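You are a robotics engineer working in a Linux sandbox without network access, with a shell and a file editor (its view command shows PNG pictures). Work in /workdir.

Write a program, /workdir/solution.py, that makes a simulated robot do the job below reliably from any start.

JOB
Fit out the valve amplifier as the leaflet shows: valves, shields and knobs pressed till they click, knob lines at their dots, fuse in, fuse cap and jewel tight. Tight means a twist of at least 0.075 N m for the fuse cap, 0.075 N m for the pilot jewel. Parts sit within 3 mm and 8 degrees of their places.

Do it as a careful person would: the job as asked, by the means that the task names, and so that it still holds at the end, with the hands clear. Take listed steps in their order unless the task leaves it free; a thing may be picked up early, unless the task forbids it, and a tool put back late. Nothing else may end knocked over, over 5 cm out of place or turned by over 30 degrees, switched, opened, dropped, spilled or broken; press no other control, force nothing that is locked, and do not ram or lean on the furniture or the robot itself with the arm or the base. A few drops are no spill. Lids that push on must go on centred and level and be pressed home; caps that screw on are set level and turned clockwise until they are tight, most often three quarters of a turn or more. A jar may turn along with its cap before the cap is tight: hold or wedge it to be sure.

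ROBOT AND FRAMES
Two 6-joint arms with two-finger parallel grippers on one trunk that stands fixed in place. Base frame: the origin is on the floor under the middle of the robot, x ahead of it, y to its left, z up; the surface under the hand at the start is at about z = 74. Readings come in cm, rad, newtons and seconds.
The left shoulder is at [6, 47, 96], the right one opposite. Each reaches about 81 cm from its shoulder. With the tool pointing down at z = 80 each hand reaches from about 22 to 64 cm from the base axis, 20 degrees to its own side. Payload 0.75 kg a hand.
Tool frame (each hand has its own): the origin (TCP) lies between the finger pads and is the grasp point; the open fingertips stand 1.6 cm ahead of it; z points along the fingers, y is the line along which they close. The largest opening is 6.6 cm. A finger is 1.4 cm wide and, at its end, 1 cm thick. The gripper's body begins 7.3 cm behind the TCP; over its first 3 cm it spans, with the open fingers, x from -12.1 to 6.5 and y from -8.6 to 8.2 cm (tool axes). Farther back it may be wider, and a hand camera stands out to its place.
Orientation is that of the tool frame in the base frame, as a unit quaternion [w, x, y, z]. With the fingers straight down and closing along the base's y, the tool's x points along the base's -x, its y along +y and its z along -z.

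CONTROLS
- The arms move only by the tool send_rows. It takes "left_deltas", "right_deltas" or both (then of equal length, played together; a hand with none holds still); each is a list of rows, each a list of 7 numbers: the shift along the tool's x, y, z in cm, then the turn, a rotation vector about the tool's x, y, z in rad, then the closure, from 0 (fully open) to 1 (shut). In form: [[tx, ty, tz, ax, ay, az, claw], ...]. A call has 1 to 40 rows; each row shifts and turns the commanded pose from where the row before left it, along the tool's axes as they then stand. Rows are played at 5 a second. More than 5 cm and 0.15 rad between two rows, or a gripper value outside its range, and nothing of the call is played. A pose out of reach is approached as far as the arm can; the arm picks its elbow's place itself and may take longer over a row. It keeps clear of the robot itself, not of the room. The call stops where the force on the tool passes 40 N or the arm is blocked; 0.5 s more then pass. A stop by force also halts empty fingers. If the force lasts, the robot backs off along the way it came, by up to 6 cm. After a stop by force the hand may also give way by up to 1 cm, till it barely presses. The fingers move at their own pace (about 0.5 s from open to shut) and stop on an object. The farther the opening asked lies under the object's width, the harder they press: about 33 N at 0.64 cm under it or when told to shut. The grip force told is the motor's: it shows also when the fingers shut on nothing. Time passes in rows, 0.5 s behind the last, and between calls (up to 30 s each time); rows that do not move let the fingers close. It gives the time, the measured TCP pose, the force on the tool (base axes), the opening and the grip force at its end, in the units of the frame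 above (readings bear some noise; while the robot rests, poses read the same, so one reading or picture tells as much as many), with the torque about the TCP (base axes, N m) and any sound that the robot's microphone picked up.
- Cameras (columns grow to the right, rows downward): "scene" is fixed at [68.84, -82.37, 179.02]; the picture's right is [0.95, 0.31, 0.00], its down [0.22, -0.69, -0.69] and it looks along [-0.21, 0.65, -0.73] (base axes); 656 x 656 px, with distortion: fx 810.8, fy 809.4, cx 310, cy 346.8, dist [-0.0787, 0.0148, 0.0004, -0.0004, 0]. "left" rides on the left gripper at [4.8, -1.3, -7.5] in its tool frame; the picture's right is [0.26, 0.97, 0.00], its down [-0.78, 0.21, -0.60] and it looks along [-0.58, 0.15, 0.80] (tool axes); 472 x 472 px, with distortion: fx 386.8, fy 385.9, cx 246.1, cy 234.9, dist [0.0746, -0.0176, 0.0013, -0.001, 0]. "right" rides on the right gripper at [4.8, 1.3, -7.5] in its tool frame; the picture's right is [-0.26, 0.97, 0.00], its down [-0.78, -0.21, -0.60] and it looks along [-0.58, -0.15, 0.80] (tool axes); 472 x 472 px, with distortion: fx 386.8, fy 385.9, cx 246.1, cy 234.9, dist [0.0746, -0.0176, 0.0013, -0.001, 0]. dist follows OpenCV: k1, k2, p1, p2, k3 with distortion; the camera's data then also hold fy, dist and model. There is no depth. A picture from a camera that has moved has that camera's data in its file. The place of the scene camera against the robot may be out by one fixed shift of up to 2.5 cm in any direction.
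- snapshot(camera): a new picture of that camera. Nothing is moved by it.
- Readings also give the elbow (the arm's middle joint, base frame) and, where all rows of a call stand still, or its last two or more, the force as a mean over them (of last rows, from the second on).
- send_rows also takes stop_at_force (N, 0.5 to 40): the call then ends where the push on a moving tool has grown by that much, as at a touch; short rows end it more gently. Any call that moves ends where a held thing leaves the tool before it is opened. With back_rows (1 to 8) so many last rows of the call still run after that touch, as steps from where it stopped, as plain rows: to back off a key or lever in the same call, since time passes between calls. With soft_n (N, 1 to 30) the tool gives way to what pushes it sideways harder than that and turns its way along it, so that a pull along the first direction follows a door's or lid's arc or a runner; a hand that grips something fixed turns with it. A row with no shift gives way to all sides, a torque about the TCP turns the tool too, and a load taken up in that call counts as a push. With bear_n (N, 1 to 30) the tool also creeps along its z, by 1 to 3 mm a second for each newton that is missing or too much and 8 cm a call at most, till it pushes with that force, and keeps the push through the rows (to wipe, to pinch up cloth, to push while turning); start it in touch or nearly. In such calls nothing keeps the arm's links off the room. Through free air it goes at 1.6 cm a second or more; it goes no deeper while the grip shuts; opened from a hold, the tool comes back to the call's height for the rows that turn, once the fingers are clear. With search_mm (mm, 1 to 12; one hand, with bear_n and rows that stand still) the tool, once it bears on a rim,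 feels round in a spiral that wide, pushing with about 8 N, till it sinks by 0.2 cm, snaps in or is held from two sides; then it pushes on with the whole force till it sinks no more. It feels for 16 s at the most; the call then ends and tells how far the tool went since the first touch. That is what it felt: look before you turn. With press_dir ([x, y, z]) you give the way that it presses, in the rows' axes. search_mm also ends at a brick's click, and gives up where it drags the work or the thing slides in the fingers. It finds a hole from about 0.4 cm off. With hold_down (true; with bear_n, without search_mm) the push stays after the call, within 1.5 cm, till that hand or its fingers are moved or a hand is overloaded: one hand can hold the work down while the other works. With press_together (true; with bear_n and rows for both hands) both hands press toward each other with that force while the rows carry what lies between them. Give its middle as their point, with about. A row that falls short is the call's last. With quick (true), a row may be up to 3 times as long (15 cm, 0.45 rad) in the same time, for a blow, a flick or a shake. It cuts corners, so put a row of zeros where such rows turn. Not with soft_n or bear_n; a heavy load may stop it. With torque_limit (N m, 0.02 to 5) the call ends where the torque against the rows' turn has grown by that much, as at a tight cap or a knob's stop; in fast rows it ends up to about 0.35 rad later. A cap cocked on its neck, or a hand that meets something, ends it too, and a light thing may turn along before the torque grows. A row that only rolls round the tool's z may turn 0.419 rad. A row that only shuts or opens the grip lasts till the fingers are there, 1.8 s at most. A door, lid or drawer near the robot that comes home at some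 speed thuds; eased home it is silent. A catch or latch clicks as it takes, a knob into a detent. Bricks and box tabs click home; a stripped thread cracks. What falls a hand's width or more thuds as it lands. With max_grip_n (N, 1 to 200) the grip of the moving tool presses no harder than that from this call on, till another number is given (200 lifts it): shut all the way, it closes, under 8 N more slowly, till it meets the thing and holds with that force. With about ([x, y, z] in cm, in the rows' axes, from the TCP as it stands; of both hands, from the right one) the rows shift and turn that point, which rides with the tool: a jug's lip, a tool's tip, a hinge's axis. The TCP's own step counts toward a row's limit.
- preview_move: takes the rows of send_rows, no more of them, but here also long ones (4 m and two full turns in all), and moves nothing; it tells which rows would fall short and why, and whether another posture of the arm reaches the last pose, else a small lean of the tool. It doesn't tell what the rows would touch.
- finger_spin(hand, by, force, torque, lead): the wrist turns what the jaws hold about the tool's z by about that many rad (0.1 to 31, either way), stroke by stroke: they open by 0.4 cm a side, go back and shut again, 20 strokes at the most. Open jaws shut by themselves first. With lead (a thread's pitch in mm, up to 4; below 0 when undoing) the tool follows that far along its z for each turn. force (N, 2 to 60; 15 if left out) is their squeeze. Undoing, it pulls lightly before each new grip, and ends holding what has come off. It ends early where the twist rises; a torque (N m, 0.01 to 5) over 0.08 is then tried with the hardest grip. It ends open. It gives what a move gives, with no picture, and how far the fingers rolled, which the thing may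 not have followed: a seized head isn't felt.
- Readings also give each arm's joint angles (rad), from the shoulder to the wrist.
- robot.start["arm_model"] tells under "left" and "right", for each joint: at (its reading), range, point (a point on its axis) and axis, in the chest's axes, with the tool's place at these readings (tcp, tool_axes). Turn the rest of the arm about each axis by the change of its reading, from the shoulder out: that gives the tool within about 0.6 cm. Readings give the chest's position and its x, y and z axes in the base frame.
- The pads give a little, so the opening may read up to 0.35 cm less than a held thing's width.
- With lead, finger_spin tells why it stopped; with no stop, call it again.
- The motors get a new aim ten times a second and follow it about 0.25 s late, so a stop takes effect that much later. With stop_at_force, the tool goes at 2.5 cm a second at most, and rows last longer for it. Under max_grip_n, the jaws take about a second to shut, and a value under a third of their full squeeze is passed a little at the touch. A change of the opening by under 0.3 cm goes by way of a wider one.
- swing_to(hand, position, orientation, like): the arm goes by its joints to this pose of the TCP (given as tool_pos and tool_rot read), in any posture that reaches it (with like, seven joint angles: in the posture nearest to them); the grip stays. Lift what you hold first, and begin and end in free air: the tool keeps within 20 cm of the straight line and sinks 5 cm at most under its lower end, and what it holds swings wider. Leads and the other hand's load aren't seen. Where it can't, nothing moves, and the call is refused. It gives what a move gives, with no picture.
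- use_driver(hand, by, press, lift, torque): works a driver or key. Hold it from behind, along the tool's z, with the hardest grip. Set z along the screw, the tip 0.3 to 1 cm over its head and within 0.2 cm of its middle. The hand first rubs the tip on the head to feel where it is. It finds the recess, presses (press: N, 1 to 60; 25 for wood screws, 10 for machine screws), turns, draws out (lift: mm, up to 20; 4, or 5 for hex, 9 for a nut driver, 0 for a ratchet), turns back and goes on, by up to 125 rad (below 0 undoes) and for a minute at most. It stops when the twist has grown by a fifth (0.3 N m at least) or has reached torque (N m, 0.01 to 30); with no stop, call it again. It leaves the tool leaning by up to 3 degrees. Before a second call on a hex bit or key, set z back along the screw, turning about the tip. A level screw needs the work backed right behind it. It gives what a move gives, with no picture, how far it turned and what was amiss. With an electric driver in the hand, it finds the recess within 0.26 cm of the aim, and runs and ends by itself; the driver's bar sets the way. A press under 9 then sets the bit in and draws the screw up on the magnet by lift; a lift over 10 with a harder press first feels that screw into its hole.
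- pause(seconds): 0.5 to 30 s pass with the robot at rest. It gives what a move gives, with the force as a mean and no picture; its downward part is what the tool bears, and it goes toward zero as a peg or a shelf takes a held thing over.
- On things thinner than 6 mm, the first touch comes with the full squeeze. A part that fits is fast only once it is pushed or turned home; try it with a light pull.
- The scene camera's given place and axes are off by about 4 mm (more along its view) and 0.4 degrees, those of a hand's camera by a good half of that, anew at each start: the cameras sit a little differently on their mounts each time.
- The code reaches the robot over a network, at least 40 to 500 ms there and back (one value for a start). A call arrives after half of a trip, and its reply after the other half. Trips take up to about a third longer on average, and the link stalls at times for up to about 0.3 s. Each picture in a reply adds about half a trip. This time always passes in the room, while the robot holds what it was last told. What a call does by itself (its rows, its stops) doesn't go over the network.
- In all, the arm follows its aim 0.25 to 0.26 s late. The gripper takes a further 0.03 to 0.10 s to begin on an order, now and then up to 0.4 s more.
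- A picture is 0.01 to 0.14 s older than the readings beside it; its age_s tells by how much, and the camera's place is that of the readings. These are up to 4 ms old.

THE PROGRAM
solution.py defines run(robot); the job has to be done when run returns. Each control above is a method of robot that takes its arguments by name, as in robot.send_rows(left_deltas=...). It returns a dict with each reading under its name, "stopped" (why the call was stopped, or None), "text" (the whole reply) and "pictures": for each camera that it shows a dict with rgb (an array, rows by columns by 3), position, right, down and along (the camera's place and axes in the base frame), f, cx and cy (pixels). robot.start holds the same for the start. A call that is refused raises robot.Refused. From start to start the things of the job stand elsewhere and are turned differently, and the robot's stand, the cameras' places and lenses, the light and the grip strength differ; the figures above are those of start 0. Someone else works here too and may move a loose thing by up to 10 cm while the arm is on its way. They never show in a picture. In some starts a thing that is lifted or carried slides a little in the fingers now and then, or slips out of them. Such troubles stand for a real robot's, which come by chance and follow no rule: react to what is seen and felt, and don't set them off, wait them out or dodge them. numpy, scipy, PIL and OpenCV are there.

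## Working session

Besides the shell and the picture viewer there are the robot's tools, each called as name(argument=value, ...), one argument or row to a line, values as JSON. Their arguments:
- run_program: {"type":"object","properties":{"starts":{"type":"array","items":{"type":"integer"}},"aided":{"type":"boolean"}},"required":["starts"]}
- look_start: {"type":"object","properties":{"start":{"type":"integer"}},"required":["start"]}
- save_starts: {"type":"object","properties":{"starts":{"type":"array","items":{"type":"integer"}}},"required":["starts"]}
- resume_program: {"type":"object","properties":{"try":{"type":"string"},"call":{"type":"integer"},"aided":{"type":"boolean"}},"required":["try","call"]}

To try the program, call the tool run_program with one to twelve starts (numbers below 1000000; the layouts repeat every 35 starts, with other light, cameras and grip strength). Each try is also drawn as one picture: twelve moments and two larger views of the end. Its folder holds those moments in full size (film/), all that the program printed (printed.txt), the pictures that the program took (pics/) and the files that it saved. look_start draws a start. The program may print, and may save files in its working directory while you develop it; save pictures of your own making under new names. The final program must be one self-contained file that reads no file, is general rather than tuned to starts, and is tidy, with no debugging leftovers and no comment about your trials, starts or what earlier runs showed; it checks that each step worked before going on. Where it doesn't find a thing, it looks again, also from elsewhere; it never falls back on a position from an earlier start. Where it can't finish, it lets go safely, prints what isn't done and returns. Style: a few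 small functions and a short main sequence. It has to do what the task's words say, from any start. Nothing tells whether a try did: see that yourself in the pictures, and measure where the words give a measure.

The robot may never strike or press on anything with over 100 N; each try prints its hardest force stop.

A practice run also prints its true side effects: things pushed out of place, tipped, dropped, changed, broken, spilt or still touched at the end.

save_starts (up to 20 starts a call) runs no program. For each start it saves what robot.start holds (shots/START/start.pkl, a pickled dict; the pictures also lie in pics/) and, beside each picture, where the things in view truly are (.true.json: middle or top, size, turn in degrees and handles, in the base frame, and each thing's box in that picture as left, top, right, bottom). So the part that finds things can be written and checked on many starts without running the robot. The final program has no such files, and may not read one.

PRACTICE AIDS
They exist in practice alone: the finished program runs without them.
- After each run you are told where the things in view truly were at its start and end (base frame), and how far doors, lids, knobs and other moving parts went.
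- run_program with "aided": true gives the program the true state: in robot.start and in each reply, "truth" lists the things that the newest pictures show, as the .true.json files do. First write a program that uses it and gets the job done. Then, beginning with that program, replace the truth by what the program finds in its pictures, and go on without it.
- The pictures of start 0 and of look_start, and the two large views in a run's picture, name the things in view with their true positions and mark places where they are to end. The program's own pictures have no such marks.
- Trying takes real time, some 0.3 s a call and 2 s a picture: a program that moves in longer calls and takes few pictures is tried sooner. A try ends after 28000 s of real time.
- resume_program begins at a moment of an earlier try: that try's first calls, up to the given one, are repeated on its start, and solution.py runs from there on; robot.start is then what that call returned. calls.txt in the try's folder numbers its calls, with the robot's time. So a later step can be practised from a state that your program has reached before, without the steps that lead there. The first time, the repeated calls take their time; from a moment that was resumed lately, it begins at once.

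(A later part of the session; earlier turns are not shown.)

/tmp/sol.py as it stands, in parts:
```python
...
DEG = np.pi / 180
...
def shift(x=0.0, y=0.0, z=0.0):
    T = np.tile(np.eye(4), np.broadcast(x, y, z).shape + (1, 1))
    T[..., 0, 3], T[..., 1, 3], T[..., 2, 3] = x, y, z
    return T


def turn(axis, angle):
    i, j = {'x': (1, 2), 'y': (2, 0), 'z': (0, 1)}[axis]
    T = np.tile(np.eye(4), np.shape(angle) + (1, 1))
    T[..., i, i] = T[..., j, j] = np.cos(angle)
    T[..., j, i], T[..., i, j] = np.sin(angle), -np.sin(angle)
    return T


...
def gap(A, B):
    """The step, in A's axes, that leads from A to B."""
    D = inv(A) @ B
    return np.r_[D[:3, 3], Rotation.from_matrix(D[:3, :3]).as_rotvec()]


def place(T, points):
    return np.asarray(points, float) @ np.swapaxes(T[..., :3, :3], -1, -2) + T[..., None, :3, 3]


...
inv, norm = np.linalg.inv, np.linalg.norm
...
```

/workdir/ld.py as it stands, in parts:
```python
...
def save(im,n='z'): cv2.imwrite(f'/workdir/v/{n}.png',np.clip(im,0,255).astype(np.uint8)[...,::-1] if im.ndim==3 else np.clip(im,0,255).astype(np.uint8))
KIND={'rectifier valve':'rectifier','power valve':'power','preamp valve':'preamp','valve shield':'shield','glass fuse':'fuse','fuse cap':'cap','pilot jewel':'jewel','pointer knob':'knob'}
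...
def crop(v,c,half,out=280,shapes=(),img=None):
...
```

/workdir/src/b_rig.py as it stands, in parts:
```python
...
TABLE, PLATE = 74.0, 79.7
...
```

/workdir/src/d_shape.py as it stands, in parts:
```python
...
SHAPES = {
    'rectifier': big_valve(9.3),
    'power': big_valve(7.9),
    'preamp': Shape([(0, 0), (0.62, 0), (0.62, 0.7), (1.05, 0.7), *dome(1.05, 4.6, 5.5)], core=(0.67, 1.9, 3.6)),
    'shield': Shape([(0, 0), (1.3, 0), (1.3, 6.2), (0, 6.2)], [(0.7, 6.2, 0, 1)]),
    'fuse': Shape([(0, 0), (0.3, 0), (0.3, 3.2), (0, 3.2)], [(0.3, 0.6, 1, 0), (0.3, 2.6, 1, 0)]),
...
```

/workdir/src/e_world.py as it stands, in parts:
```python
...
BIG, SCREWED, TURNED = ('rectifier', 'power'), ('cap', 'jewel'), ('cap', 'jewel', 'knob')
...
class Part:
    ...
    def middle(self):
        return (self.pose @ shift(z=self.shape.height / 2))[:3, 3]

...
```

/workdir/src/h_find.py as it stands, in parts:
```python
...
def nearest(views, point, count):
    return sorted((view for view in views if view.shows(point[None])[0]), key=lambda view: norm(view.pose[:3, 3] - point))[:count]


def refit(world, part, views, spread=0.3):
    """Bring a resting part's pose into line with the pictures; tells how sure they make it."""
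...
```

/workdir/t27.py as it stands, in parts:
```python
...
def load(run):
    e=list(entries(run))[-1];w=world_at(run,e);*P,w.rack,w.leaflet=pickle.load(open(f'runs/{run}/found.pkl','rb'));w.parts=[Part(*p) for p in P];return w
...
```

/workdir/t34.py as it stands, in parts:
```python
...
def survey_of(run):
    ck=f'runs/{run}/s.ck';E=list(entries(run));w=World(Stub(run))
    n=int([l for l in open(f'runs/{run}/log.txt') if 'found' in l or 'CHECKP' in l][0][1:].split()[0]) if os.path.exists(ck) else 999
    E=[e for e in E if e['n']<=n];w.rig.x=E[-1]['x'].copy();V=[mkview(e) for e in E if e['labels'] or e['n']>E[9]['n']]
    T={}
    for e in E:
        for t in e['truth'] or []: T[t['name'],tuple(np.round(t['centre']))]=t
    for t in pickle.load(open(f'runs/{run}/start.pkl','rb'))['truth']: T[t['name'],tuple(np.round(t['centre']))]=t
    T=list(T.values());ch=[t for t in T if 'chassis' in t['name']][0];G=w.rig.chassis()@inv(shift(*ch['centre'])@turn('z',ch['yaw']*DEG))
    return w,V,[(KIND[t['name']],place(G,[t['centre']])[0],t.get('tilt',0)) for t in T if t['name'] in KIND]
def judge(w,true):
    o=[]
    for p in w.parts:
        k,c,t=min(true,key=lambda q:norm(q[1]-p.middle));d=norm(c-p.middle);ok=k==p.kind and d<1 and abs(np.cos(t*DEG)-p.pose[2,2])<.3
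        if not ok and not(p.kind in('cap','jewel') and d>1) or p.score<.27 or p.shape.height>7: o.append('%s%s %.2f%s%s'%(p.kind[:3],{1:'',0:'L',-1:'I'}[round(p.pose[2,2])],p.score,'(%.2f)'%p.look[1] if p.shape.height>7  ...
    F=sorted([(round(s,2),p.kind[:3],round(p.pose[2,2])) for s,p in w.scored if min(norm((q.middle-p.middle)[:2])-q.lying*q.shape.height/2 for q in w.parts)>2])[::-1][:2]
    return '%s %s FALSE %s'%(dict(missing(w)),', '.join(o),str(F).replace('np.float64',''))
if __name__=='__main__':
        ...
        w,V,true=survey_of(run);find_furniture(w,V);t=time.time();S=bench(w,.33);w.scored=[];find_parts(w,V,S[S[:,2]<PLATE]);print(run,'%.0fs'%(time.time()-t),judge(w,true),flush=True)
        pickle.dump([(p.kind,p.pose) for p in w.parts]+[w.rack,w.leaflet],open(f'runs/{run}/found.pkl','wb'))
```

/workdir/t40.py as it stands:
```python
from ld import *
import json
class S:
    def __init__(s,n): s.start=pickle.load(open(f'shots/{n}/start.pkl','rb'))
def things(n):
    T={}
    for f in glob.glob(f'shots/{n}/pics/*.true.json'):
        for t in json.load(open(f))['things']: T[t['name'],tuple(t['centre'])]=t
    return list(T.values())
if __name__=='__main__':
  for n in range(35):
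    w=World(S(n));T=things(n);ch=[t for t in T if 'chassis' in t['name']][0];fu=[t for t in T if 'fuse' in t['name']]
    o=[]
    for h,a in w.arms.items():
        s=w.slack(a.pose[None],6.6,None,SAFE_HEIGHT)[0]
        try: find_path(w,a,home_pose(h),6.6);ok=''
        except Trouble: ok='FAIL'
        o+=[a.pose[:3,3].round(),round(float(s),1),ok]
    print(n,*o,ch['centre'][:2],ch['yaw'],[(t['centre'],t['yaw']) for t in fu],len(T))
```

run_program(
  starts=[0,21,22,24,25,26,28,29,30,31,32,33],
  aided=true,
)

```text
start 0: the program ran to its end; ended at 120 s after 51 calls; force stops 0; side effects: none; picture: runs/034_start0/film.png
truly, at the start (base frame, cm): amplifier chassis middle [56.0, -10.9, 79.7], turned -50.0 degrees; glass fuse middle [39.6, 11.0, 76.0], turned -45.0 degrees; rectifier valve middle [53.7, 17.3, 79.1], turned -45.0 degrees; power valve middle [34.0, 29.3, 77.9], turned 67.0 degrees; power valve middle [57.6, 26.6, 77.9], turned -97.0 degrees; preamp valve middle [39.0, 18.4, 77.6], turned -45.0 degrees; valve shield middle [37.6, 24.6, 77.1], turned -36.0 degrees; preamp valve middle [43.0, 14.4, 77.6], turned -45.0 degrees; valve shield middle [46.4, 17.8, 78.7], turned -45.0 degrees; preamp valve middle [47.0, 10.5, 77.6], turned -45.0 degrees; valve shield middle [50.3, 13.9, 78.7], turned -45.0 degrees; pointer knob middle [28.8, 8.2, 76.4], turned -45.0 degrees; pointer knob middle [27.8, 1.9, 74.8], turned -121.0 degrees; pointer knob middle [34.6, -4.0, 74.8], turned -149.0 degrees; pointer knob middle [32.2, 11.6, 76.4], turned -45.0 degrees; pointer knob middle [36.2, 7.6, 76.4], turned -45.0 degrees
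truly, at the end (base frame, cm): amplifier chassis middle [56.0, -10.9, 79.7], turned -50.0 degrees; glass fuse middle [39.6, 11.0, 76.0], turned -45.0 degrees; rectifier valve middle [53.7, 17.3, 79.1], turned -45.0 degrees; power valve middle [34.0, 29.3, 77.9], turned 67.0 degrees; power valve middle [57.6, 26.6, 77.9], turned -97.0 degrees; preamp valve middle [39.0, 18.4, 77.6], turned -45.0 degrees; valve shield middle [37.6, 24.6, 77.1], turned -36.0 degrees; preamp valve middle [43.0, 14.4, 77.6], turned -45.0 degrees; valve shield middle [46.4, 17.8, 78.7], turned -45.0 degrees; preamp valve middle [47.0, 10.5, 77.6], turned -45.0 degrees; valve shield middle [50.3, 13.9, 78.7], turned -45.0 degrees; pointer knob middle [28.8, 8.2, 76.4], turned -45.0 degrees; pointer knob middle [27.8, 1.9, 74.8], turned -121.0 degrees; pointer knob middle [34.6, -4.0, 74.8], turned -149.0 degrees; pointer knob middle [32.2, 11.6, 76.4], turned -45.0 degrees; pointer knob middle [36.2, 7.6, 76.4], turned -45.0 degrees

start 21: the program ran to its end; ended at 129 s after 54 calls; force stops 0; side effects: none; picture: runs/034_start21/film.png
truly, at the start (base frame, cm): amplifier chassis middle [62.2, -11.0, 79.7], turned -55.0 degrees; glass fuse middle [43.1, 7.5, 76.0], turned -45.0 degrees; rectifier valve middle [57.3, 13.7, 79.1], turned -45.0 degrees; power valve middle [50.6, 30.8, 77.9], turned -164.0 degrees; power valve middle [64.7, 24.1, 77.9], turned 99.0 degrees; preamp valve middle [42.6, 14.8, 77.6], turned -45.0 degrees; valve shield middle [37.7, 23.4, 77.1], turned -81.0 degrees; preamp valve middle [46.5, 10.9, 77.6], turned -45.0 degrees; valve shield middle [49.9, 14.3, 78.7], turned -45.0 degrees; preamp valve middle [50.5, 6.9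, 77.6], turned -45.0 degrees; valve shield middle [53.9, 10.3, 78.7], turned -45.0 degrees; pointer knob middle [29.7, 1.0, 75.0], turned 147.0 degrees; pointer knob middle [32.3, 1.9, 76.4], turned -122.0 degrees; pointer knob middle [37.3, -7.1, 74.8], turned 32.0 degrees; pointer knob middle [31.9, 12.0, 74.8], turned 66.0 degrees; pointer knob middle [39.7, 4.1, 76.4], turned -45.0 degrees
truly, at the end (base frame, cm): amplifier chassis middle [62.2, -11.0, 79.7], turned -55.0 degrees; glass fuse middle [43.1, 7.5, 76.0], turned -45.0 degrees; rectifier valve middle [57.3, 13.7, 79.1], turned -45.0 degrees; power valve middle [50.6, 30.8, 77.9], turned -164.0 degrees; power valve middle [64.7, 24.1, 77.9], turned 99.0 degrees; preamp valve middle [42.6, 14.8, 77.6], turned -45.0 degrees; valve shield middle [37.7, 23.4, 77.1], turned -81.0 degrees; preamp valve middle [46.5, 10.9, 77.6], turned -45.0 degrees; valve shield middle [49.9, 14.3, 78.7], turned -45.0 degrees; preamp valve middle [50.5, 6.9, 77.6], turned -45.0 degrees; valve shield middle [53.9, 10.3, 78.7], turned -45.0 degrees; pointer knob middle [29.7, 1.0, 75.0], turned 147.0 degrees; pointer knob middle [32.3, 1.9, 76.4], turned -122.0 degrees; pointer knob middle [37.3, -7.1, 74.8], turned 32.0 degrees; pointer knob middle [31.9, 12.0, 74.8], turned 66.0 degrees; pointer knob middle [39.7, 4.1, 76.4], turned -45.0 degrees

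start 22: the program ran to its end; ended at 137 s after 56 calls; force stops 0; side effects: none; picture: runs/034_start22/film.png
truly, at the start (base frame, cm): amplifier chassis middle [58.9, -14.0, 79.7], turned -45.0 degrees; glass fuse middle [43.1, 7.5, 76.0], turned -45.0 degrees; rectifier valve middle [67.5, 11.1, 78.6], turned 156.0 degrees; power valve middle [49.4, 21.6, 78.4], turned -45.0 degrees; power valve middle [53.3, 17.7, 78.4], turned -45.0 degrees; preamp valve middle [42.6, 14.8, 77.6], turned -45.0 degrees; valve shield middle [46.0, 18.2, 78.7], turned -45.0 degrees; preamp valve middle [46.5, 10.9, 77.6], turned -45.0 degrees; valve shield middle [49.9, 14.3, 78.7], turned -45.0 degrees; preamp valve middle [50.5, 6.9, 77.6], turned -45.0 degrees; valve shield middle [62.3, 2.3, 77.1], turned 80.0 degrees; pointer knob middle [30.1, -2.7, 74.8], turned 127.0 degrees; pointer knob middle [36.3, 0.7, 76.4], turned -45.0 degrees; pointer knob middle [40.1, -13.4, 74.8], turned 16.0 degrees; pointer knob middle [35.8, 8.1, 76.4], turned -45.0 degrees; pointer knob middle [39.7, 4.1, 76.4], turned -45.0 degrees
truly, at the end (base frame, cm): amplifier chassis middle [58.9, -14.0, 79.7], turned -45.0 degrees; glass fuse middle [43.1, 7.5, 76.0], turned -45.0 degrees; rectifier valve middle [67.5, 11.1, 78.6], turned 156.0 degrees; power valve middle [49.4, 21.6, 78.4], turned -45.0 degrees; power valve middle [53.3, 17.7, 78.4], turned -45.0 degrees; preamp valve middle [42.6, 14.8, 77.6], turned -45.0 degrees; valve shield middle [46.0, 18.2, 78.7], turned -45.0 degrees; preamp valve middle [46.5, 10.9, 77.6], turned -45.0 degrees; valve shield middle [49.9, 14.3, 78.7], turned -45.0 degrees; preamp valve middle [50.5, 6.9, 77.6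], turned -45.0 degrees; valve shield middle [62.3, 2.3, 77.1], turned 80.0 degrees; pointer knob middle [30.1, -2.7, 74.8], turned 127.0 degrees; pointer knob middle [36.3, 0.7, 76.4], turned -45.0 degrees; pointer knob middle [40.1, -13.4, 74.8], turned 16.0 degrees; pointer knob middle [35.8, 8.1, 76.4], turned -45.0 degrees; pointer knob middle [39.7, 4.1, 76.4], turned -45.0 degrees

start 24: the program ran to its end; ended at 136 s after 55 calls; force stops 0; side effects: none; picture: runs/034_start24/film.png
truly, at the start (base frame, cm): amplifier chassis middle [66.9, -13.8, 79.7], turned -40.0 degrees; glass fuse middle [46.7, 4.0, 76.0], turned -45.0 degrees; rectifier valve middle [60.8, 10.2, 79.1], turned -45.0 degrees; power valve middle [42.8, 21.4, 77.9], turned -164.0 degrees; power valve middle [66.5, 12.9, 77.9], turned -82.0 degrees; preamp valve middle [38.4, 14.7, 76.7], turned -126.0 degrees; valve shield middle [49.5, 14.7, 78.7], turned -45.0 degrees; preamp valve middle [50.1, 7.4, 77.6], turned -45.0 degrees; valve shield middle [53.5, 10.7, 78.7], turned -45.0 degrees; preamp valve middle [54.0, 3.4, 77.6], turned -45.0 degrees; valve shield middle [57.4, 6.8, 78.7], turned -45.0 degrees; pointer knob middle [35.9, 1.1, 76.4], turned -45.0 degrees; pointer knob middle [33.3, -4.0, 74.8], turned -37.0 degrees; pointer knob middle [38.2, -11.3, 74.8], turned 177.0 degrees; pointer knob middle [33.9, 8.6, 74.8], turned 27.0 degrees; pointer knob middle [43.3, 0.6, 76.4], turned -45.0 degrees
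truly, at the end (base frame, cm): amplifier chassis middle [66.9, -13.8, 79.7], turned -40.0 degrees; glass fuse middle [46.7, 4.0, 76.0], turned -45.0 degrees; rectifier valve middle [60.8, 10.2, 79.1], turned -45.0 degrees; power valve middle [42.8, 21.4, 77.9], turned -164.0 degrees; power valve middle [66.5, 12.9, 77.9], turned -82.0 degrees; preamp valve middle [38.4, 14.7, 76.7], turned -126.0 degrees; valve shield middle [49.5, 14.7, 78.7], turned -45.0 degrees; preamp valve middle [50.1, 7.4, 77.6], turned -45.0 degrees; valve shield middle [53.5, 10.7, 78.7], turned -45.0 degrees; preamp valve middle [54.0, 3.4, 77.6], turned -45.0 degrees; valve shield middle [57.4, 6.8, 78.7], turned -45.0 degrees; pointer knob middle [35.9, 1.1, 76.4], turned -45.0 degrees; pointer knob middle [33.3, -4.0, 74.8], turned -37.0 degrees; pointer knob middle [38.2, -11.3, 74.8], turned 177.0 degrees; pointer knob middle [33.9, 8.6, 74.8], turned 27.0 degrees; pointer knob middle [43.3, 0.6, 76.4], turned -45.0 degrees

start 25: the program ran to its end; ended at 113 s after 48 calls; force stops 0; side effects: none; picture: runs/034_start25/film.png
truly, at the start (base frame, cm): amplifier chassis middle [63.9, -15.3, 79.7], turned -45.0 degrees; rectifier valve middle [60.8, 10.2, 79.1], turned -45.0 degrees; power valve middle [52.9, 18.1, 78.4], turned -45.0 degrees; power valve middle [56.9, 14.1, 78.4], turned -45.0 degrees; preamp valve middle [42.9, 22.5, 76.7], turned -29.0 degrees; valve shield middle [49.5, 14.7, 78.7], turned -45.0 degrees; preamp valve middle [50.1, 7.4, 77.6], turned -45.0 degrees; valve shield middle [53.5, 10.7, 78.7], turned -45.0 degrees; preamp valve middle [54.0, 3.4, 77.6], turned -45.0 degrees; valve shield middle [57.4, 6.8, 78.7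], turned -45.0 degrees; pointer knob middle [31.5, -5.9, 74.8], turned 46.0 degrees; pointer knob middle [36.3, -7.1, 74.8], turned 114.0 degrees; pointer knob middle [40.1, -12.6, 74.8], turned 88.0 degrees; pointer knob middle [34.1, 10.0, 74.8], turned -123.0 degrees; pointer knob middle [43.3, 0.6, 76.4], turned -45.0 degrees; fuse cap middle [42.7, 7.9, 76.7], turned -45.0 degrees
truly, at the end (base frame, cm): amplifier chassis middle [63.9, -15.3, 79.7], turned -45.0 degrees; glass fuse middle [46.7, 4.0, 76.0], turned -45.0 degrees; rectifier valve middle [60.8, 10.2, 79.1], turned -45.0 degrees; power valve middle [52.9, 18.1, 78.4], turned -45.0 degrees; power valve middle [56.9, 14.1, 78.4], turned -45.0 degrees; preamp valve middle [42.9, 22.5, 76.7], turned -29.0 degrees; valve shield middle [49.5, 14.7, 78.7], turned -45.0 degrees; preamp valve middle [50.1, 7.4, 77.6], turned -45.0 degrees; valve shield middle [53.5, 10.7, 78.7], turned -45.0 degrees; preamp valve middle [54.0, 3.4, 77.6], turned -45.0 degrees; valve shield middle [57.4, 6.8, 78.7], turned -45.0 degrees; pointer knob middle [31.5, -5.9, 74.8], turned 46.0 degrees; pointer knob middle [36.3, -7.1, 74.8], turned 114.0 degrees; pointer knob middle [40.1, -12.6, 74.8], turned 88.0 degrees; pointer knob middle [34.1, 10.0, 74.8], turned -123.0 degrees; pointer knob middle [43.3, 0.6, 76.4], turned -45.0 degrees

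start 26: the program ran to its end; ended at 130 s after 52 calls; force stops 0; side effects: none; picture: runs/034_start26/film.png
truly, at the start (base frame, cm): amplifier chassis middle [66.2, -15.1, 79.7], turned -57.0 degrees; glass fuse middle [46.7, 4.0, 76.0], turned -45.0 degrees; rectifier valve middle [60.8, 10.2, 79.1], turned -45.0 degrees; power valve middle [52.9, 18.1, 78.4], turned -45.0 degrees; power valve middle [56.9, 14.1, 78.4], turned -45.0 degrees; preamp valve middle [46.1, 11.3, 77.6], turned -45.0 degrees; valve shield middle [43.6, 22.5, 77.1], turned -140.0 degrees; preamp valve middle [50.1, 7.4, 77.6], turned -45.0 degrees; valve shield middle [53.5, 10.7, 78.7], turned -45.0 degrees; preamp valve middle [54.0, 3.4, 77.6], turned -45.0 degrees; valve shield middle [57.4, 6.8, 78.7], turned -45.0 degrees; pointer knob middle [31.8, 3.3, 74.8], turned -107.0 degrees; pointer knob middle [33.8, -6.2, 74.8], turned 110.0 degrees; pointer knob middle [38.4, -10.0, 74.8], turned 160.0 degrees; pointer knob middle [35.4, 9.9, 74.8], turned 61.0 degrees; pointer knob middle [43.3, 0.6, 76.4], turned -45.0 degrees
truly, at the end (base frame, cm): amplifier chassis middle [66.2, -15.1, 79.7], turned -57.0 degrees; glass fuse middle [46.7, 4.0, 76.0], turned -45.0 degrees; rectifier valve middle [60.8, 10.2, 79.1], turned -45.0 degrees; power valve middle [52.9, 18.1, 78.4], turned -45.0 degrees; power valve middle [56.9, 14.1, 78.4], turned -45.0 degrees; preamp valve middle [46.1, 11.3, 77.6], turned -45.0 degrees; valve shield middle [43.6, 22.5, 77.1], turned -140.0 degrees; preamp valve middle [50.1, 7.4, 77.6], turned -45.0 degrees; valve shield middle [53.5, 10.7, 78.7], turned -45.0 degrees; preamp valve middle [54.0, 3.4, 77.6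], turned -45.0 degrees; valve shield middle [57.4, 6.8, 78.7], turned -45.0 degrees; pointer knob middle [31.8, 3.3, 74.8], turned -107.0 degrees; pointer knob middle [33.8, -6.2, 74.8], turned 110.0 degrees; pointer knob middle [38.4, -10.0, 74.8], turned 160.0 degrees; pointer knob middle [35.4, 9.9, 74.8], turned 61.0 degrees; pointer knob middle [43.3, 0.6, 76.4], turned -45.0 degrees

start 28: the program ran to its end; ended at 124 s after 50 calls; force stops 0; side effects: none; picture: runs/034_start28/film.png
truly, at the start (base frame, cm): amplifier chassis middle [63.0, -16.6, 79.7], turned -50.0 degrees; glass fuse middle [46.7, 4.0, 76.0], turned -45.0 degrees; rectifier valve middle [73.7, 11.9, 78.6], turned 19.0 degrees; power valve middle [54.9, 25.5, 77.9], turned 104.0 degrees; power valve middle [56.9, 14.1, 78.4], turned -45.0 degrees; preamp valve middle [46.1, 11.3, 77.6], turned -45.0 degrees; valve shield middle [42.7, 20.4, 77.1], turned -175.0 degrees; preamp valve middle [50.1, 7.4, 77.6], turned -45.0 degrees; valve shield middle [53.5, 10.7, 78.7], turned -45.0 degrees; preamp valve middle [54.0, 3.4, 77.6], turned -45.0 degrees; valve shield middle [57.4, 6.8, 78.7], turned -45.0 degrees; pointer knob middle [29.4, 4.0, 74.8], turned -73.0 degrees; pointer knob middle [34.2, -3.6, 74.8], turned -80.0 degrees; pointer knob middle [38.6, -8.2, 74.8], turned 158.0 degrees; pointer knob middle [36.0, 11.4, 74.8], turned -147.0 degrees; pointer knob middle [43.3, 0.6, 76.4], turned -45.0 degrees
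truly, at the end (base frame, cm): amplifier chassis middle [63.0, -16.6, 79.7], turned -50.0 degrees; glass fuse middle [46.7, 4.0, 76.0], turned -45.0 degrees; rectifier valve middle [73.7, 11.9, 78.6], turned 19.0 degrees; power valve middle [54.9, 25.5, 77.9], turned 104.0 degrees; power valve middle [56.9, 14.1, 78.4], turned -45.0 degrees; preamp valve middle [46.1, 11.3, 77.6], turned -45.0 degrees; valve shield middle [42.7, 20.4, 77.1], turned -175.0 degrees; preamp valve middle [50.1, 7.4, 77.6], turned -45.0 degrees; valve shield middle [53.5, 10.7, 78.7], turned -45.0 degrees; preamp valve middle [54.0, 3.4, 77.6], turned -45.0 degrees; valve shield middle [57.4, 6.8, 78.7], turned -45.0 degrees; pointer knob middle [29.4, 4.0, 74.8], turned -73.0 degrees; pointer knob middle [34.2, -3.6, 74.8], turned -80.0 degrees; pointer knob middle [38.6, -8.2, 74.8], turned 158.0 degrees; pointer knob middle [36.0, 11.4, 74.8], turned -147.0 degrees; pointer knob middle [43.3, 0.6, 76.4], turned -45.0 degrees

start 29: the program ran to its end; ended at 117 s after 52 calls; force stops 0; side effects: none; picture: runs/034_start29/film.png
truly, at the start (base frame, cm): amplifier chassis middle [61.5, -12.8, 79.7], turned -44.0 degrees; glass fuse middle [46.7, 11.0, 76.0], turned -45.0 degrees; rectifier valve middle [66.0, 14.0, 78.6], turned -121.0 degrees; power valve middle [54.2, 31.7, 77.9], turned -172.0 degrees; power valve middle [61.1, 29.7, 75.6], turned -46.0 degrees; preamp valve middle [39.7, 27.2, 76.7], turned -136.0 degrees; valve shield middle [49.5, 21.8, 78.7], turned -45.0 degrees; preamp valve middle [50.1, 14.4, 77.6], turned -45.0 degrees; valve shield middle [53.5, 17.8, 78.7], turned -45.0 degrees; preamp valve middle [54.0, 10.5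, 77.6], turned -45.0 degrees; valve shield middle [57.4, 13.9, 78.7], turned -45.0 degrees; pointer knob middle [33.4, 12.8, 74.8], turned -128.0 degrees; pointer knob middle [33.7, 2.0, 74.8], turned -125.0 degrees; pointer knob middle [40.9, -3.8, 74.8], turned -96.0 degrees; pointer knob middle [32.2, 17.0, 74.8], turned -129.0 degrees; pointer knob middle [43.3, 7.6, 76.4], turned -45.0 degrees
truly, at the end (base frame, cm): amplifier chassis middle [61.5, -12.8, 79.7], turned -44.0 degrees; glass fuse middle [46.7, 11.0, 76.0], turned -45.0 degrees; rectifier valve middle [66.0, 14.0, 78.6], turned -121.0 degrees; power valve middle [54.2, 31.7, 77.9], turned -172.0 degrees; power valve middle [61.1, 29.7, 75.6], turned -46.0 degrees; preamp valve middle [39.7, 27.2, 76.7], turned -136.0 degrees; valve shield middle [49.5, 21.8, 78.7], turned -45.0 degrees; preamp valve middle [50.1, 14.4, 77.6], turned -45.0 degrees; valve shield middle [53.5, 17.8, 78.7], turned -45.0 degrees; preamp valve middle [54.0, 10.5, 77.6], turned -45.0 degrees; valve shield middle [57.4, 13.9, 78.7], turned -45.0 degrees; pointer knob middle [33.4, 12.8, 74.8], turned -128.0 degrees; pointer knob middle [33.7, 2.0, 74.8], turned -125.0 degrees; pointer knob middle [40.9, -3.8, 74.8], turned -96.0 degrees; pointer knob middle [32.2, 17.0, 74.8], turned -129.0 degrees; pointer knob middle [43.3, 7.6, 76.4], turned -45.0 degrees

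start 30: the program ran to its end; ended at 118 s after 51 calls; force stops 0; side effects: none; picture: runs/034_start30/film.png
truly, at the start (base frame, cm): amplifier chassis middle [57.9, -16.3, 79.7], turned -46.0 degrees; glass fuse middle [39.6, 4.0, 76.0], turned -45.0 degrees; rectifier valve middle [61.6, 11.5, 78.6], turned -36.0 degrees; power valve middle [45.8, 18.1, 78.4], turned -45.0 degrees; power valve middle [49.8, 14.1, 78.4], turned -45.0 degrees; preamp valve middle [39.0, 11.3, 77.6], turned -45.0 degrees; valve shield middle [42.4, 14.7, 78.7], turned -45.0 degrees; preamp valve middle [43.0, 7.4, 77.6], turned -45.0 degrees; valve shield middle [46.4, 10.7, 78.7], turned -45.0 degrees; preamp valve middle [47.0, 3.4, 77.6], turned -45.0 degrees; valve shield middle [50.3, 6.8, 78.7], turned -45.0 degrees; pointer knob middle [27.1, 6.4, 74.8], turned -42.0 degrees; pointer knob middle [33.0, -5.4, 76.4], turned -62.0 degrees; pointer knob middle [36.8, -6.8, 76.4], turned -45.0 degrees; pointer knob middle [30.1, 10.3, 74.8], turned 79.0 degrees; pointer knob middle [36.2, 0.6, 76.4], turned -45.0 degrees
truly, at the end (base frame, cm): amplifier chassis middle [57.9, -16.3, 79.7], turned -46.0 degrees; glass fuse middle [39.6, 4.0, 76.0], turned -45.0 degrees; rectifier valve middle [61.6, 11.5, 78.6], turned -36.0 degrees; power valve middle [45.8, 18.1, 78.4], turned -45.0 degrees; power valve middle [49.8, 14.1, 78.4], turned -45.0 degrees; preamp valve middle [39.0, 11.3, 77.6], turned -45.0 degrees; valve shield middle [42.4, 14.7, 78.7], turned -45.0 degrees; preamp valve middle [43.0, 7.4, 77.6], turned -45.0 degrees; valve shield middle [46.4, 10.7, 78.7], turned -45.0 degrees; preamp valve middle [47.0, 3.4, 77.6],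 turned -45.0 degrees; valve shield middle [50.3, 6.8, 78.7], turned -45.0 degrees; pointer knob middle [27.1, 6.4, 74.8], turned -42.0 degrees; pointer knob middle [33.0, -5.4, 76.4], turned -62.0 degrees; pointer knob middle [36.8, -6.8, 76.4], turned -45.0 degrees; pointer knob middle [30.1, 10.3, 74.8], turned 79.0 degrees; pointer knob middle [36.2, 0.6, 76.4], turned -45.0 degrees

start 31: the program ran to its end; ended at 102 s after 47 calls; force stops 0; side effects: none; picture: runs/034_start31/film.png
truly, at the start (base frame, cm): amplifier chassis middle [63.8, -10.8, 79.7], turned -44.0 degrees; glass fuse middle [43.1, 7.5, 76.0], turned -45.0 degrees; rectifier valve middle [66.9, 19.1, 75.6], turned 113.0 degrees; power valve middle [50.5, 27.0, 77.9], turned -178.0 degrees; power valve middle [59.3, 24.5, 75.6], turned 131.0 degrees; preamp valve middle [36.7, 19.9, 76.7], turned 128.0 degrees; valve shield middle [42.1, 24.8, 77.1], turned -120.0 degrees; preamp valve middle [46.5, 10.9, 77.6], turned -45.0 degrees; valve shield middle [49.9, 14.3, 78.7], turned -45.0 degrees; preamp valve middle [50.5, 6.9, 77.6], turned -45.0 degrees; valve shield middle [53.9, 10.3, 78.7], turned -45.0 degrees; pointer knob middle [27.9, 1.8, 74.8], turned 132.0 degrees; pointer knob middle [30.8, -3.0, 74.8], turned -98.0 degrees; pointer knob middle [37.9, -7.8, 74.8], turned -140.0 degrees; pointer knob middle [35.8, 8.1, 76.4], turned -45.0 degrees; pointer knob middle [39.7, 4.1, 76.4], turned -45.0 degrees
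truly, at the end (base frame, cm): amplifier chassis middle [63.8, -10.8, 79.7], turned -44.0 degrees; glass fuse middle [43.1, 7.5, 76.0], turned -45.0 degrees; rectifier valve middle [66.9, 19.1, 75.6], turned 113.0 degrees; power valve middle [50.5, 27.0, 77.9], turned -178.0 degrees; power valve middle [59.3, 24.5, 75.6], turned 131.0 degrees; preamp valve middle [36.7, 19.9, 76.7], turned 128.0 degrees; valve shield middle [42.1, 24.8, 77.1], turned -120.0 degrees; preamp valve middle [46.5, 10.9, 77.6], turned -45.0 degrees; valve shield middle [49.9, 14.3, 78.7], turned -45.0 degrees; preamp valve middle [50.5, 6.9, 77.6], turned -45.0 degrees; valve shield middle [53.9, 10.3, 78.7], turned -45.0 degrees; pointer knob middle [27.9, 1.8, 74.8], turned 132.0 degrees; pointer knob middle [30.8, -3.0, 74.8], turned -98.0 degrees; pointer knob middle [37.9, -7.8, 74.8], turned -140.0 degrees; pointer knob middle [35.8, 8.1, 76.4], turned -45.0 degrees; pointer knob middle [39.7, 4.1, 76.4], turned -45.0 degrees

start 32: the program ran to its end; ended at 116 s after 51 calls; force stops 0; side effects: none; picture: runs/034_start32/film.png
truly, at the start (base frame, cm): amplifier chassis middle [54.2, -12.8, 79.7], turned -45.0 degrees; glass fuse middle [39.6, 11.0, 76.0], turned -45.0 degrees; rectifier valve middle [58.3, 15.7, 78.6], turned 0.0 degrees; power valve middle [50.5, 30.5, 77.9], turned 118.0 degrees; power valve middle [49.8, 21.2, 78.4], turned -45.0 degrees; preamp valve middle [39.0, 18.4, 77.6], turned -45.0 degrees; valve shield middle [38.6, 27.0, 77.1], turned -100.0 degrees; preamp valve middle [43.0, 14.4, 77.6], turned -45.0 degrees; valve shield middle [46.4, 17.8, 78.7], turned -45.0 degrees; preamp valve middle [47.0, 10.5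, 77.6], turned -45.0 degrees; valve shield middle [50.3, 13.9, 78.7], turned -45.0 degrees; pointer knob middle [27.2, 7.4, 76.4], turned -130.0 degrees; pointer knob middle [31.5, 0.2, 74.8], turned 114.0 degrees; pointer knob middle [33.8, -4.3, 75.0], turned 128.0 degrees; pointer knob middle [25.1, 14.6, 74.8], turned -45.0 degrees; pointer knob middle [36.2, 7.6, 76.4], turned -45.0 degrees
truly, at the end (base frame, cm): amplifier chassis middle [54.2, -12.8, 79.7], turned -45.0 degrees; glass fuse middle [39.6, 11.0, 76.0], turned -45.0 degrees; rectifier valve middle [58.3, 15.7, 78.6], turned 0.0 degrees; power valve middle [50.5, 30.5, 77.9], turned 118.0 degrees; power valve middle [49.8, 21.2, 78.4], turned -45.0 degrees; preamp valve middle [39.0, 18.4, 77.6], turned -45.0 degrees; valve shield middle [38.6, 27.0, 77.1], turned -100.0 degrees; preamp valve middle [43.0, 14.4, 77.6], turned -45.0 degrees; valve shield middle [46.4, 17.8, 78.7], turned -45.0 degrees; preamp valve middle [47.0, 10.5, 77.6], turned -45.0 degrees; valve shield middle [50.3, 13.9, 78.7], turned -45.0 degrees; pointer knob middle [27.2, 7.4, 76.4], turned -130.0 degrees; pointer knob middle [31.5, 0.2, 74.8], turned 114.0 degrees; pointer knob middle [33.8, -4.3, 75.0], turned 128.0 degrees; pointer knob middle [25.1, 14.6, 74.8], turned -45.0 degrees; pointer knob middle [36.2, 7.6, 76.4], turned -45.0 degrees

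start 33: the program ran to its end; ended at 133 s after 59 calls; force stops 0; side effects: none; picture: runs/034_start33/film.png
truly, at the start (base frame, cm): amplifier chassis middle [55.9, -18.6, 79.7], turned -44.0 degrees; glass fuse middle [39.6, 4.0, 76.0], turned -45.0 degrees; rectifier valve middle [58.2, 8.4, 78.6], turned 18.0 degrees; power valve middle [45.8, 18.1, 78.4], turned -45.0 degrees; power valve middle [49.8, 14.1, 78.4], turned -45.0 degrees; preamp valve middle [37.5, 19.7, 76.7], turned 73.0 degrees; valve shield middle [42.4, 14.7, 78.7], turned -45.0 degrees; preamp valve middle [43.0, 7.4, 77.6], turned -45.0 degrees; valve shield middle [46.4, 10.7, 78.7], turned -45.0 degrees; preamp valve middle [47.0, 3.4, 77.6], turned -45.0 degrees; valve shield middle [50.3, 6.8, 78.7], turned -45.0 degrees; pointer knob middle [23.7, 2.2, 75.0], turned 117.0 degrees; pointer knob middle [30.1, -8.0, 74.8], turned 98.0 degrees; pointer knob middle [33.0, -13.2, 74.8], turned 143.0 degrees; pointer knob middle [32.2, 4.5, 76.4], turned -45.0 degrees; pointer knob middle [36.2, 0.6, 76.4], turned -45.0 degrees
truly, at the end (base frame, cm): amplifier chassis middle [55.9, -18.6, 79.7], turned -44.0 degrees; glass fuse middle [39.6, 4.0, 76.0], turned -45.0 degrees; rectifier valve middle [58.2, 8.4, 78.6], turned 18.0 degrees; power valve middle [45.8, 18.1, 78.4], turned -45.0 degrees; power valve middle [49.8, 14.1, 78.4], turned -45.0 degrees; preamp valve middle [37.5, 19.7, 76.7], turned 73.0 degrees; valve shield middle [42.4, 14.7, 78.7], turned -45.0 degrees; preamp valve middle [43.0, 7.4, 77.6], turned -45.0 degrees; valve shield middle [46.4, 10.7, 78.7], turned -45.0 degrees; preamp valve middle [47.0, 3.4, 77.6], turned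 -45.0 degrees; valve shield middle [50.3, 6.8, 78.7], turned -45.0 degrees; pointer knob middle [23.7, 2.2, 75.0], turned 117.0 degrees; pointer knob middle [30.1, -8.0, 74.8], turned 98.0 degrees; pointer knob middle [33.0, -13.2, 74.8], turned 143.0 degrees; pointer knob middle [32.2, 4.5, 76.4], turned -45.0 degrees; pointer knob middle [36.2, 0.6, 76.4], turned -45.0 degrees
```

```bash
cd /workdir && export OMP_NUM_THREADS=1 && cat > t44.py <<'E'
from t40 import *
from t34 import survey_of
for run in sorted(glob.glob('runs/03[34]_*')):
    run=run[5:];n=int(run.split('start')[1]);log=open(f'runs/{run}/log.txt').read()
    if 'EXC' in log: print(n,log[-400:]);continue
    *P,rack,leaf=pickle.load(open(f'runs/{run}/found.pkl','rb'));d=pickle.load(open(f'runs/{run}/s.ck','rb'));T=list(d['T'].values())
    ch=[t for t in T if 'chassis' in t['name']][0];x=d['x'];G=shift(*x[24:26],PLATE)@turn('z',x[26])@inv(shift(*ch['centre'])@turn('z',ch['yaw']*DEG))
    true=[(KIND[t['name']],place(G,[t['centre']])[0],t.get('tilt',0)) for t in T if t['name'] in KIND];o=[];worst=0
    for k,p in P:
        part=Part(k,p);kk,c,t=min(true,key=lambda q:norm(q[1]-part.middle));dd=norm(c-part.middle)
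        if kk==k and dd<1 and abs(np.cos(t*DEG)-p[2,2])<.3: worst=max(worst,dd)
        elif k in SCREWED and dd>1.5: o.append('%s?%s'%(k,place(inv(rack),part.middle[None])[0].round(1)))
        else: o.append('WRONG %s %d %s (%s %.1f)'%(k,round(p[2,2]),place(inv(rack),part.middle[None])[0].round(1),kk,dd))
    print(n,[l for l in log.split('\n') if 'found' in l][0].split('found')[1][:120].replace('np.float64',''),'worst %.1f'%worst,*o,'leaf',(inv(rack)@leaf)[:2,3].round(),round(gap(rack,leaf)[5]/DEG))
E
python t44.py
```

```text
10  {} [('pow', 0.49), ('pow', 0.43), ('shi', 0.29), ('rec', 0.44)] worst 0.3 cap?[-5.7 -2.1  1.1] jewel?[ 5.5 -7.   1.1] leaf [21. 10.] -5
12  {} [('pre', 0.3), ('pow', 0.47), ('pow', 0.38), ('rec', 0.39)] worst 0.2 cap?[-5.5 -2.1  1.1] jewel?[ 5.8 -6.9  1. ] leaf [19. 11.] 2
13  {} [('kno', 0.29), ('pre', 0.29), ('rec', 0.28), ('kno', 0.26)] worst 0.4 cap?[-5.6 -2.6  1.1] jewel?[ 5.7 -7.4  1.1] WRONG knob -1 [  6.3 -14.7  -0.6] (knob 1.4) leaf [21.  8.] 2
15  {} [('jew', 0.26), ('shi', 0.25), ('kno', 0.25), ('pre', 0.23)] worst 0.6 cap?[-5.6 -2.3  1.2] jewel?[ 5.8 -7.   1.1] leaf [18. 10.] 2
17  {} [('pow', 0.36), ('kno', 0.37), ('pow', 0.34), ('pre', 0.27)] worst 0.2 cap?[-5.6 -2.5  1.1] jewel?[ 5.7 -7.3  1.1] leaf [21.  8.] 4
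18  {} [('kno', 0.26), ('kno', 0.24), ('pre', 0.24), ('kno', 0.23)] worst 0.5 cap?[-10.6  -5.2  -0.4] jewel?[ 5.5 -6.9  1.4] leaf [23.  9.] 2
19  {} [('pre', 0.29), ('pow', 0.39), ('pre', 0.26), ('pre', 0.21)] worst 0.4 cap?[-11.1   0.1  -0.3] jewel?[ 5.7 -6.8  1.1] leaf [19.  7.] 3
3  {} [('pow', 0.47), ('pow', 0.44), ('rec', 0.36), ('pre', 0.3)] worst 0.2 cap?[-5.7 -2.   1.1] jewel?[ 5.5 -6.8  1.1] leaf [17.  9.] 2
5  {} [('pow', 0.43), ('pow', 0.36), ('pre', 0.3), ('rec', 0.39)] worst 0.4 cap?[-14.2  -4.7  -0.4] jewel?[ 5.6 -6.9  1.1] leaf [14. 12.] -1
6  {'rectifier': 1} [('pre', 0.33), ('shi', 0.31), ('pow', 0.41), ('pow', 0.4)] worst 0.4 cap?[-5.6 -2.3  1.2] jewel?[ 5.6 -7.2  1.2] WRONG power 1 [ 5.6 12.   2.8] (rectifier 0.7) leaf [20. 11.] 0
8  {} [('shi', 0.35), ('pow', 0.43), ('rec', 0.42), ('pow', 0.35)] worst 0.2 cap?[-5.5 -2.1  1.1] jewel?[ 5.6 -6.9  1.1] leaf [17.  7.] 0
9  {'rectifier': 1} [('shi', 0.34), ('shi', 0.33), ('pow', 0.45), ('pow', 0.37)] worst 0.2 cap?[-14.4  -3.8  -0.5] jewel?[ 5.7 -7.1  1.1] WRONG power 1 [ 5.7 12.1  2.9] (rectifier 0.6) leaf [17. 10.] 0
0  {} [('pow', 0.39), ('pow', 0.33), ('kno', 0.27), ('kno', 0.26)] worst 0.4 cap?[-5.6 -2.7  1.2] jewel?[ 5.6 -7.6  1.1] leaf [12.  9.] -2
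21  {} [('rec', 0.52), ('pow', 0.37), ('pow', 0.37), ('kno', 0.32)] worst 0.3 cap?[-13.8  -0.9  -0.4] jewel?[ 5.7 -7.2  1.1] leaf [20. 13.] 1
22  {'power': 1} [('rec', 0.33), ('shi', 0.31), ('shi', 0.28), ('pre', 0.24)] worst 0.3 cap?[-5.7 -2.3  1.2] jewel?[ 5.7 -7.   1.1] WRONG rectifier 1 [-5.5 12.1  3.7] (power 0.9) leaf [20. 11.] 0
24  {} [('pow', 0.26), ('pre', 0.25), ('pow', 0.24), ('pre', 0.19)] worst 0.4 cap?[-5.6 -2.1  1.2] jewel?[ 5.6 -6.9  1.2] leaf [21. 11.] 2
25  {} [('shi', 0.28), ('kno', 0.43), ('pre', 0.28), ('pre', 0.25)] worst 0.4 jewel?[ 5.4 -6.9  1.2] leaf [16.  9.] 3
26  {} [('pre', 0.31), ('pow', 0.41), ('pow', 0.4), ('rec', 0.38)] worst 0.2 cap?[-5.5 -2.1  1.1] jewel?[ 5.7 -7.   1.1] leaf [19. 12.] -1
28  {} [('kno', 0.27), ('rec', 0.26), ('shi', 0.24), ('pre', 0.2)] worst 0.4 jewel?[ 5.6 -6.8  1.1] leaf [19.  7.] 2
29  {} [('pre', 0.28), ('rec', 0.26), ('pow', 0.26), ('pre', 0.22)] worst 0.5 cap?[-5.5 -1.9  1.2] jewel?[ 5.6 -6.8  1.2] leaf [23. 12.] 0
30  {} [('kno', 0.36), ('pow', 0.48), ('pow', 0.46), ('rec', 0.36)] worst 0.2 cap?[-13.3  -0.2  -0.4] jewel?[ 5.6 -6.9  1.1] leaf [15. 11.] 0
31  {} [('pre', 0.31), ('pow', 0.37), ('pow', 0.38), ('rec', 0.3)] worst 0.3 jewel?[ 5.7 -7.1  1.1] leaf [18. 10.] 1
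32  {} [('pow', 0.46), ('rec', 0.37), ('pow', 0.3), ('kno', 0.31)] worst 0.3 cap?[-5.7 -2.2  1.1] jewel?[ 5.5 -7.   1.1] leaf [16.  7.] 6
33  {} [('pow', 0.36), ('rec', 0.32), ('kno', 0.29), ('pre', 0.27)] worst 0.2 cap?[-5.6 -1.9  1.1] jewel?[ 5.6 -6.8  1.1] leaf [18. 12.] -4
```

```bash
cd /workdir && export OMP_NUM_THREADS=1 && cat > t45.py <<'E'
from t34 import *
rows=[]
for run,k,at in (('033_start6','rectifier',(5.65,12)),('033_start9','rectifier',(5.65,12)),('034_start22','power',(-5.65,12)),('033_start13','knob',(6.3,-14))):
    w,V,true=survey_of(run);*P,w.rack,w.leaflet=pickle.load(open(f'runs/{run}/found.pkl','rb'));w.parts=[Part(*p) for p in P]
    c=place(w.rack,[(*at,2)])[0];p=min(w.parts,key=lambda p:norm(p.middle-c));kk,cc,t=min(true,key=lambda q:norm(q[1]-p.middle))
    vs=nearest(V,p.middle,6);w.parts.remove(p)
    for kind in (BIG if k!='knob' else ['knob']):
        q=Part(kind,shift(*cc)@shift(z=-SHAPES[kk].height/2));s=refit(w,q,V);print(run,kind,round(s,2),np.round(q.look,2),(q.middle-cc).round(1),'true',kk,t,place(inv(w.rack),[cc]).round(1))
    if k=='knob': print(refit(w,p,V))
    ims=[crop(v,cc,6 if k!='knob' else 3,220,[(p.shape,p.pose)]) for v in vs]
    rows.append(np.hstack(ims+[ims[0]*0]*(6-len(ims))))
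save(np.vstack(rows))
E
python t45.py
```

```text
033_start6 rectifier 0.39 [0.   0.14] [-0. -0.  0.] true rectifier 0 [[ 5.6 12.   3.5]]
033_start6 power 0.37 [0.   0.13] [-0.  -0.  -0.7] true rectifier 0 [[ 5.6 12.   3.5]]
033_start9 rectifier 0.45 [0.   0.18] [0.1 0.  0.1] true rectifier 0 [[ 5.7 12.1  3.5]]
033_start9 power 0.26 [0.   0.19] [ 0.1  0.  -0.7] true rectifier 0 [[ 5.7 12.1  3.5]]
034_start22 rectifier 0.3 [0.   0.14] [-0.  -0.2  0.8] true power 0 [[-5.5 12.2  2.8]]
034_start22 power 0.3 [0.   0.15] [-0.1 -0.2  0.1] true power 0 [[-5.5 12.2  2.8]]
033_start13 knob 0.4 [0.76 0.  ] [-0.  0.  0.] true knob 0 [[  6.3 -14.7   0.8]]
0.24004289507865906
```

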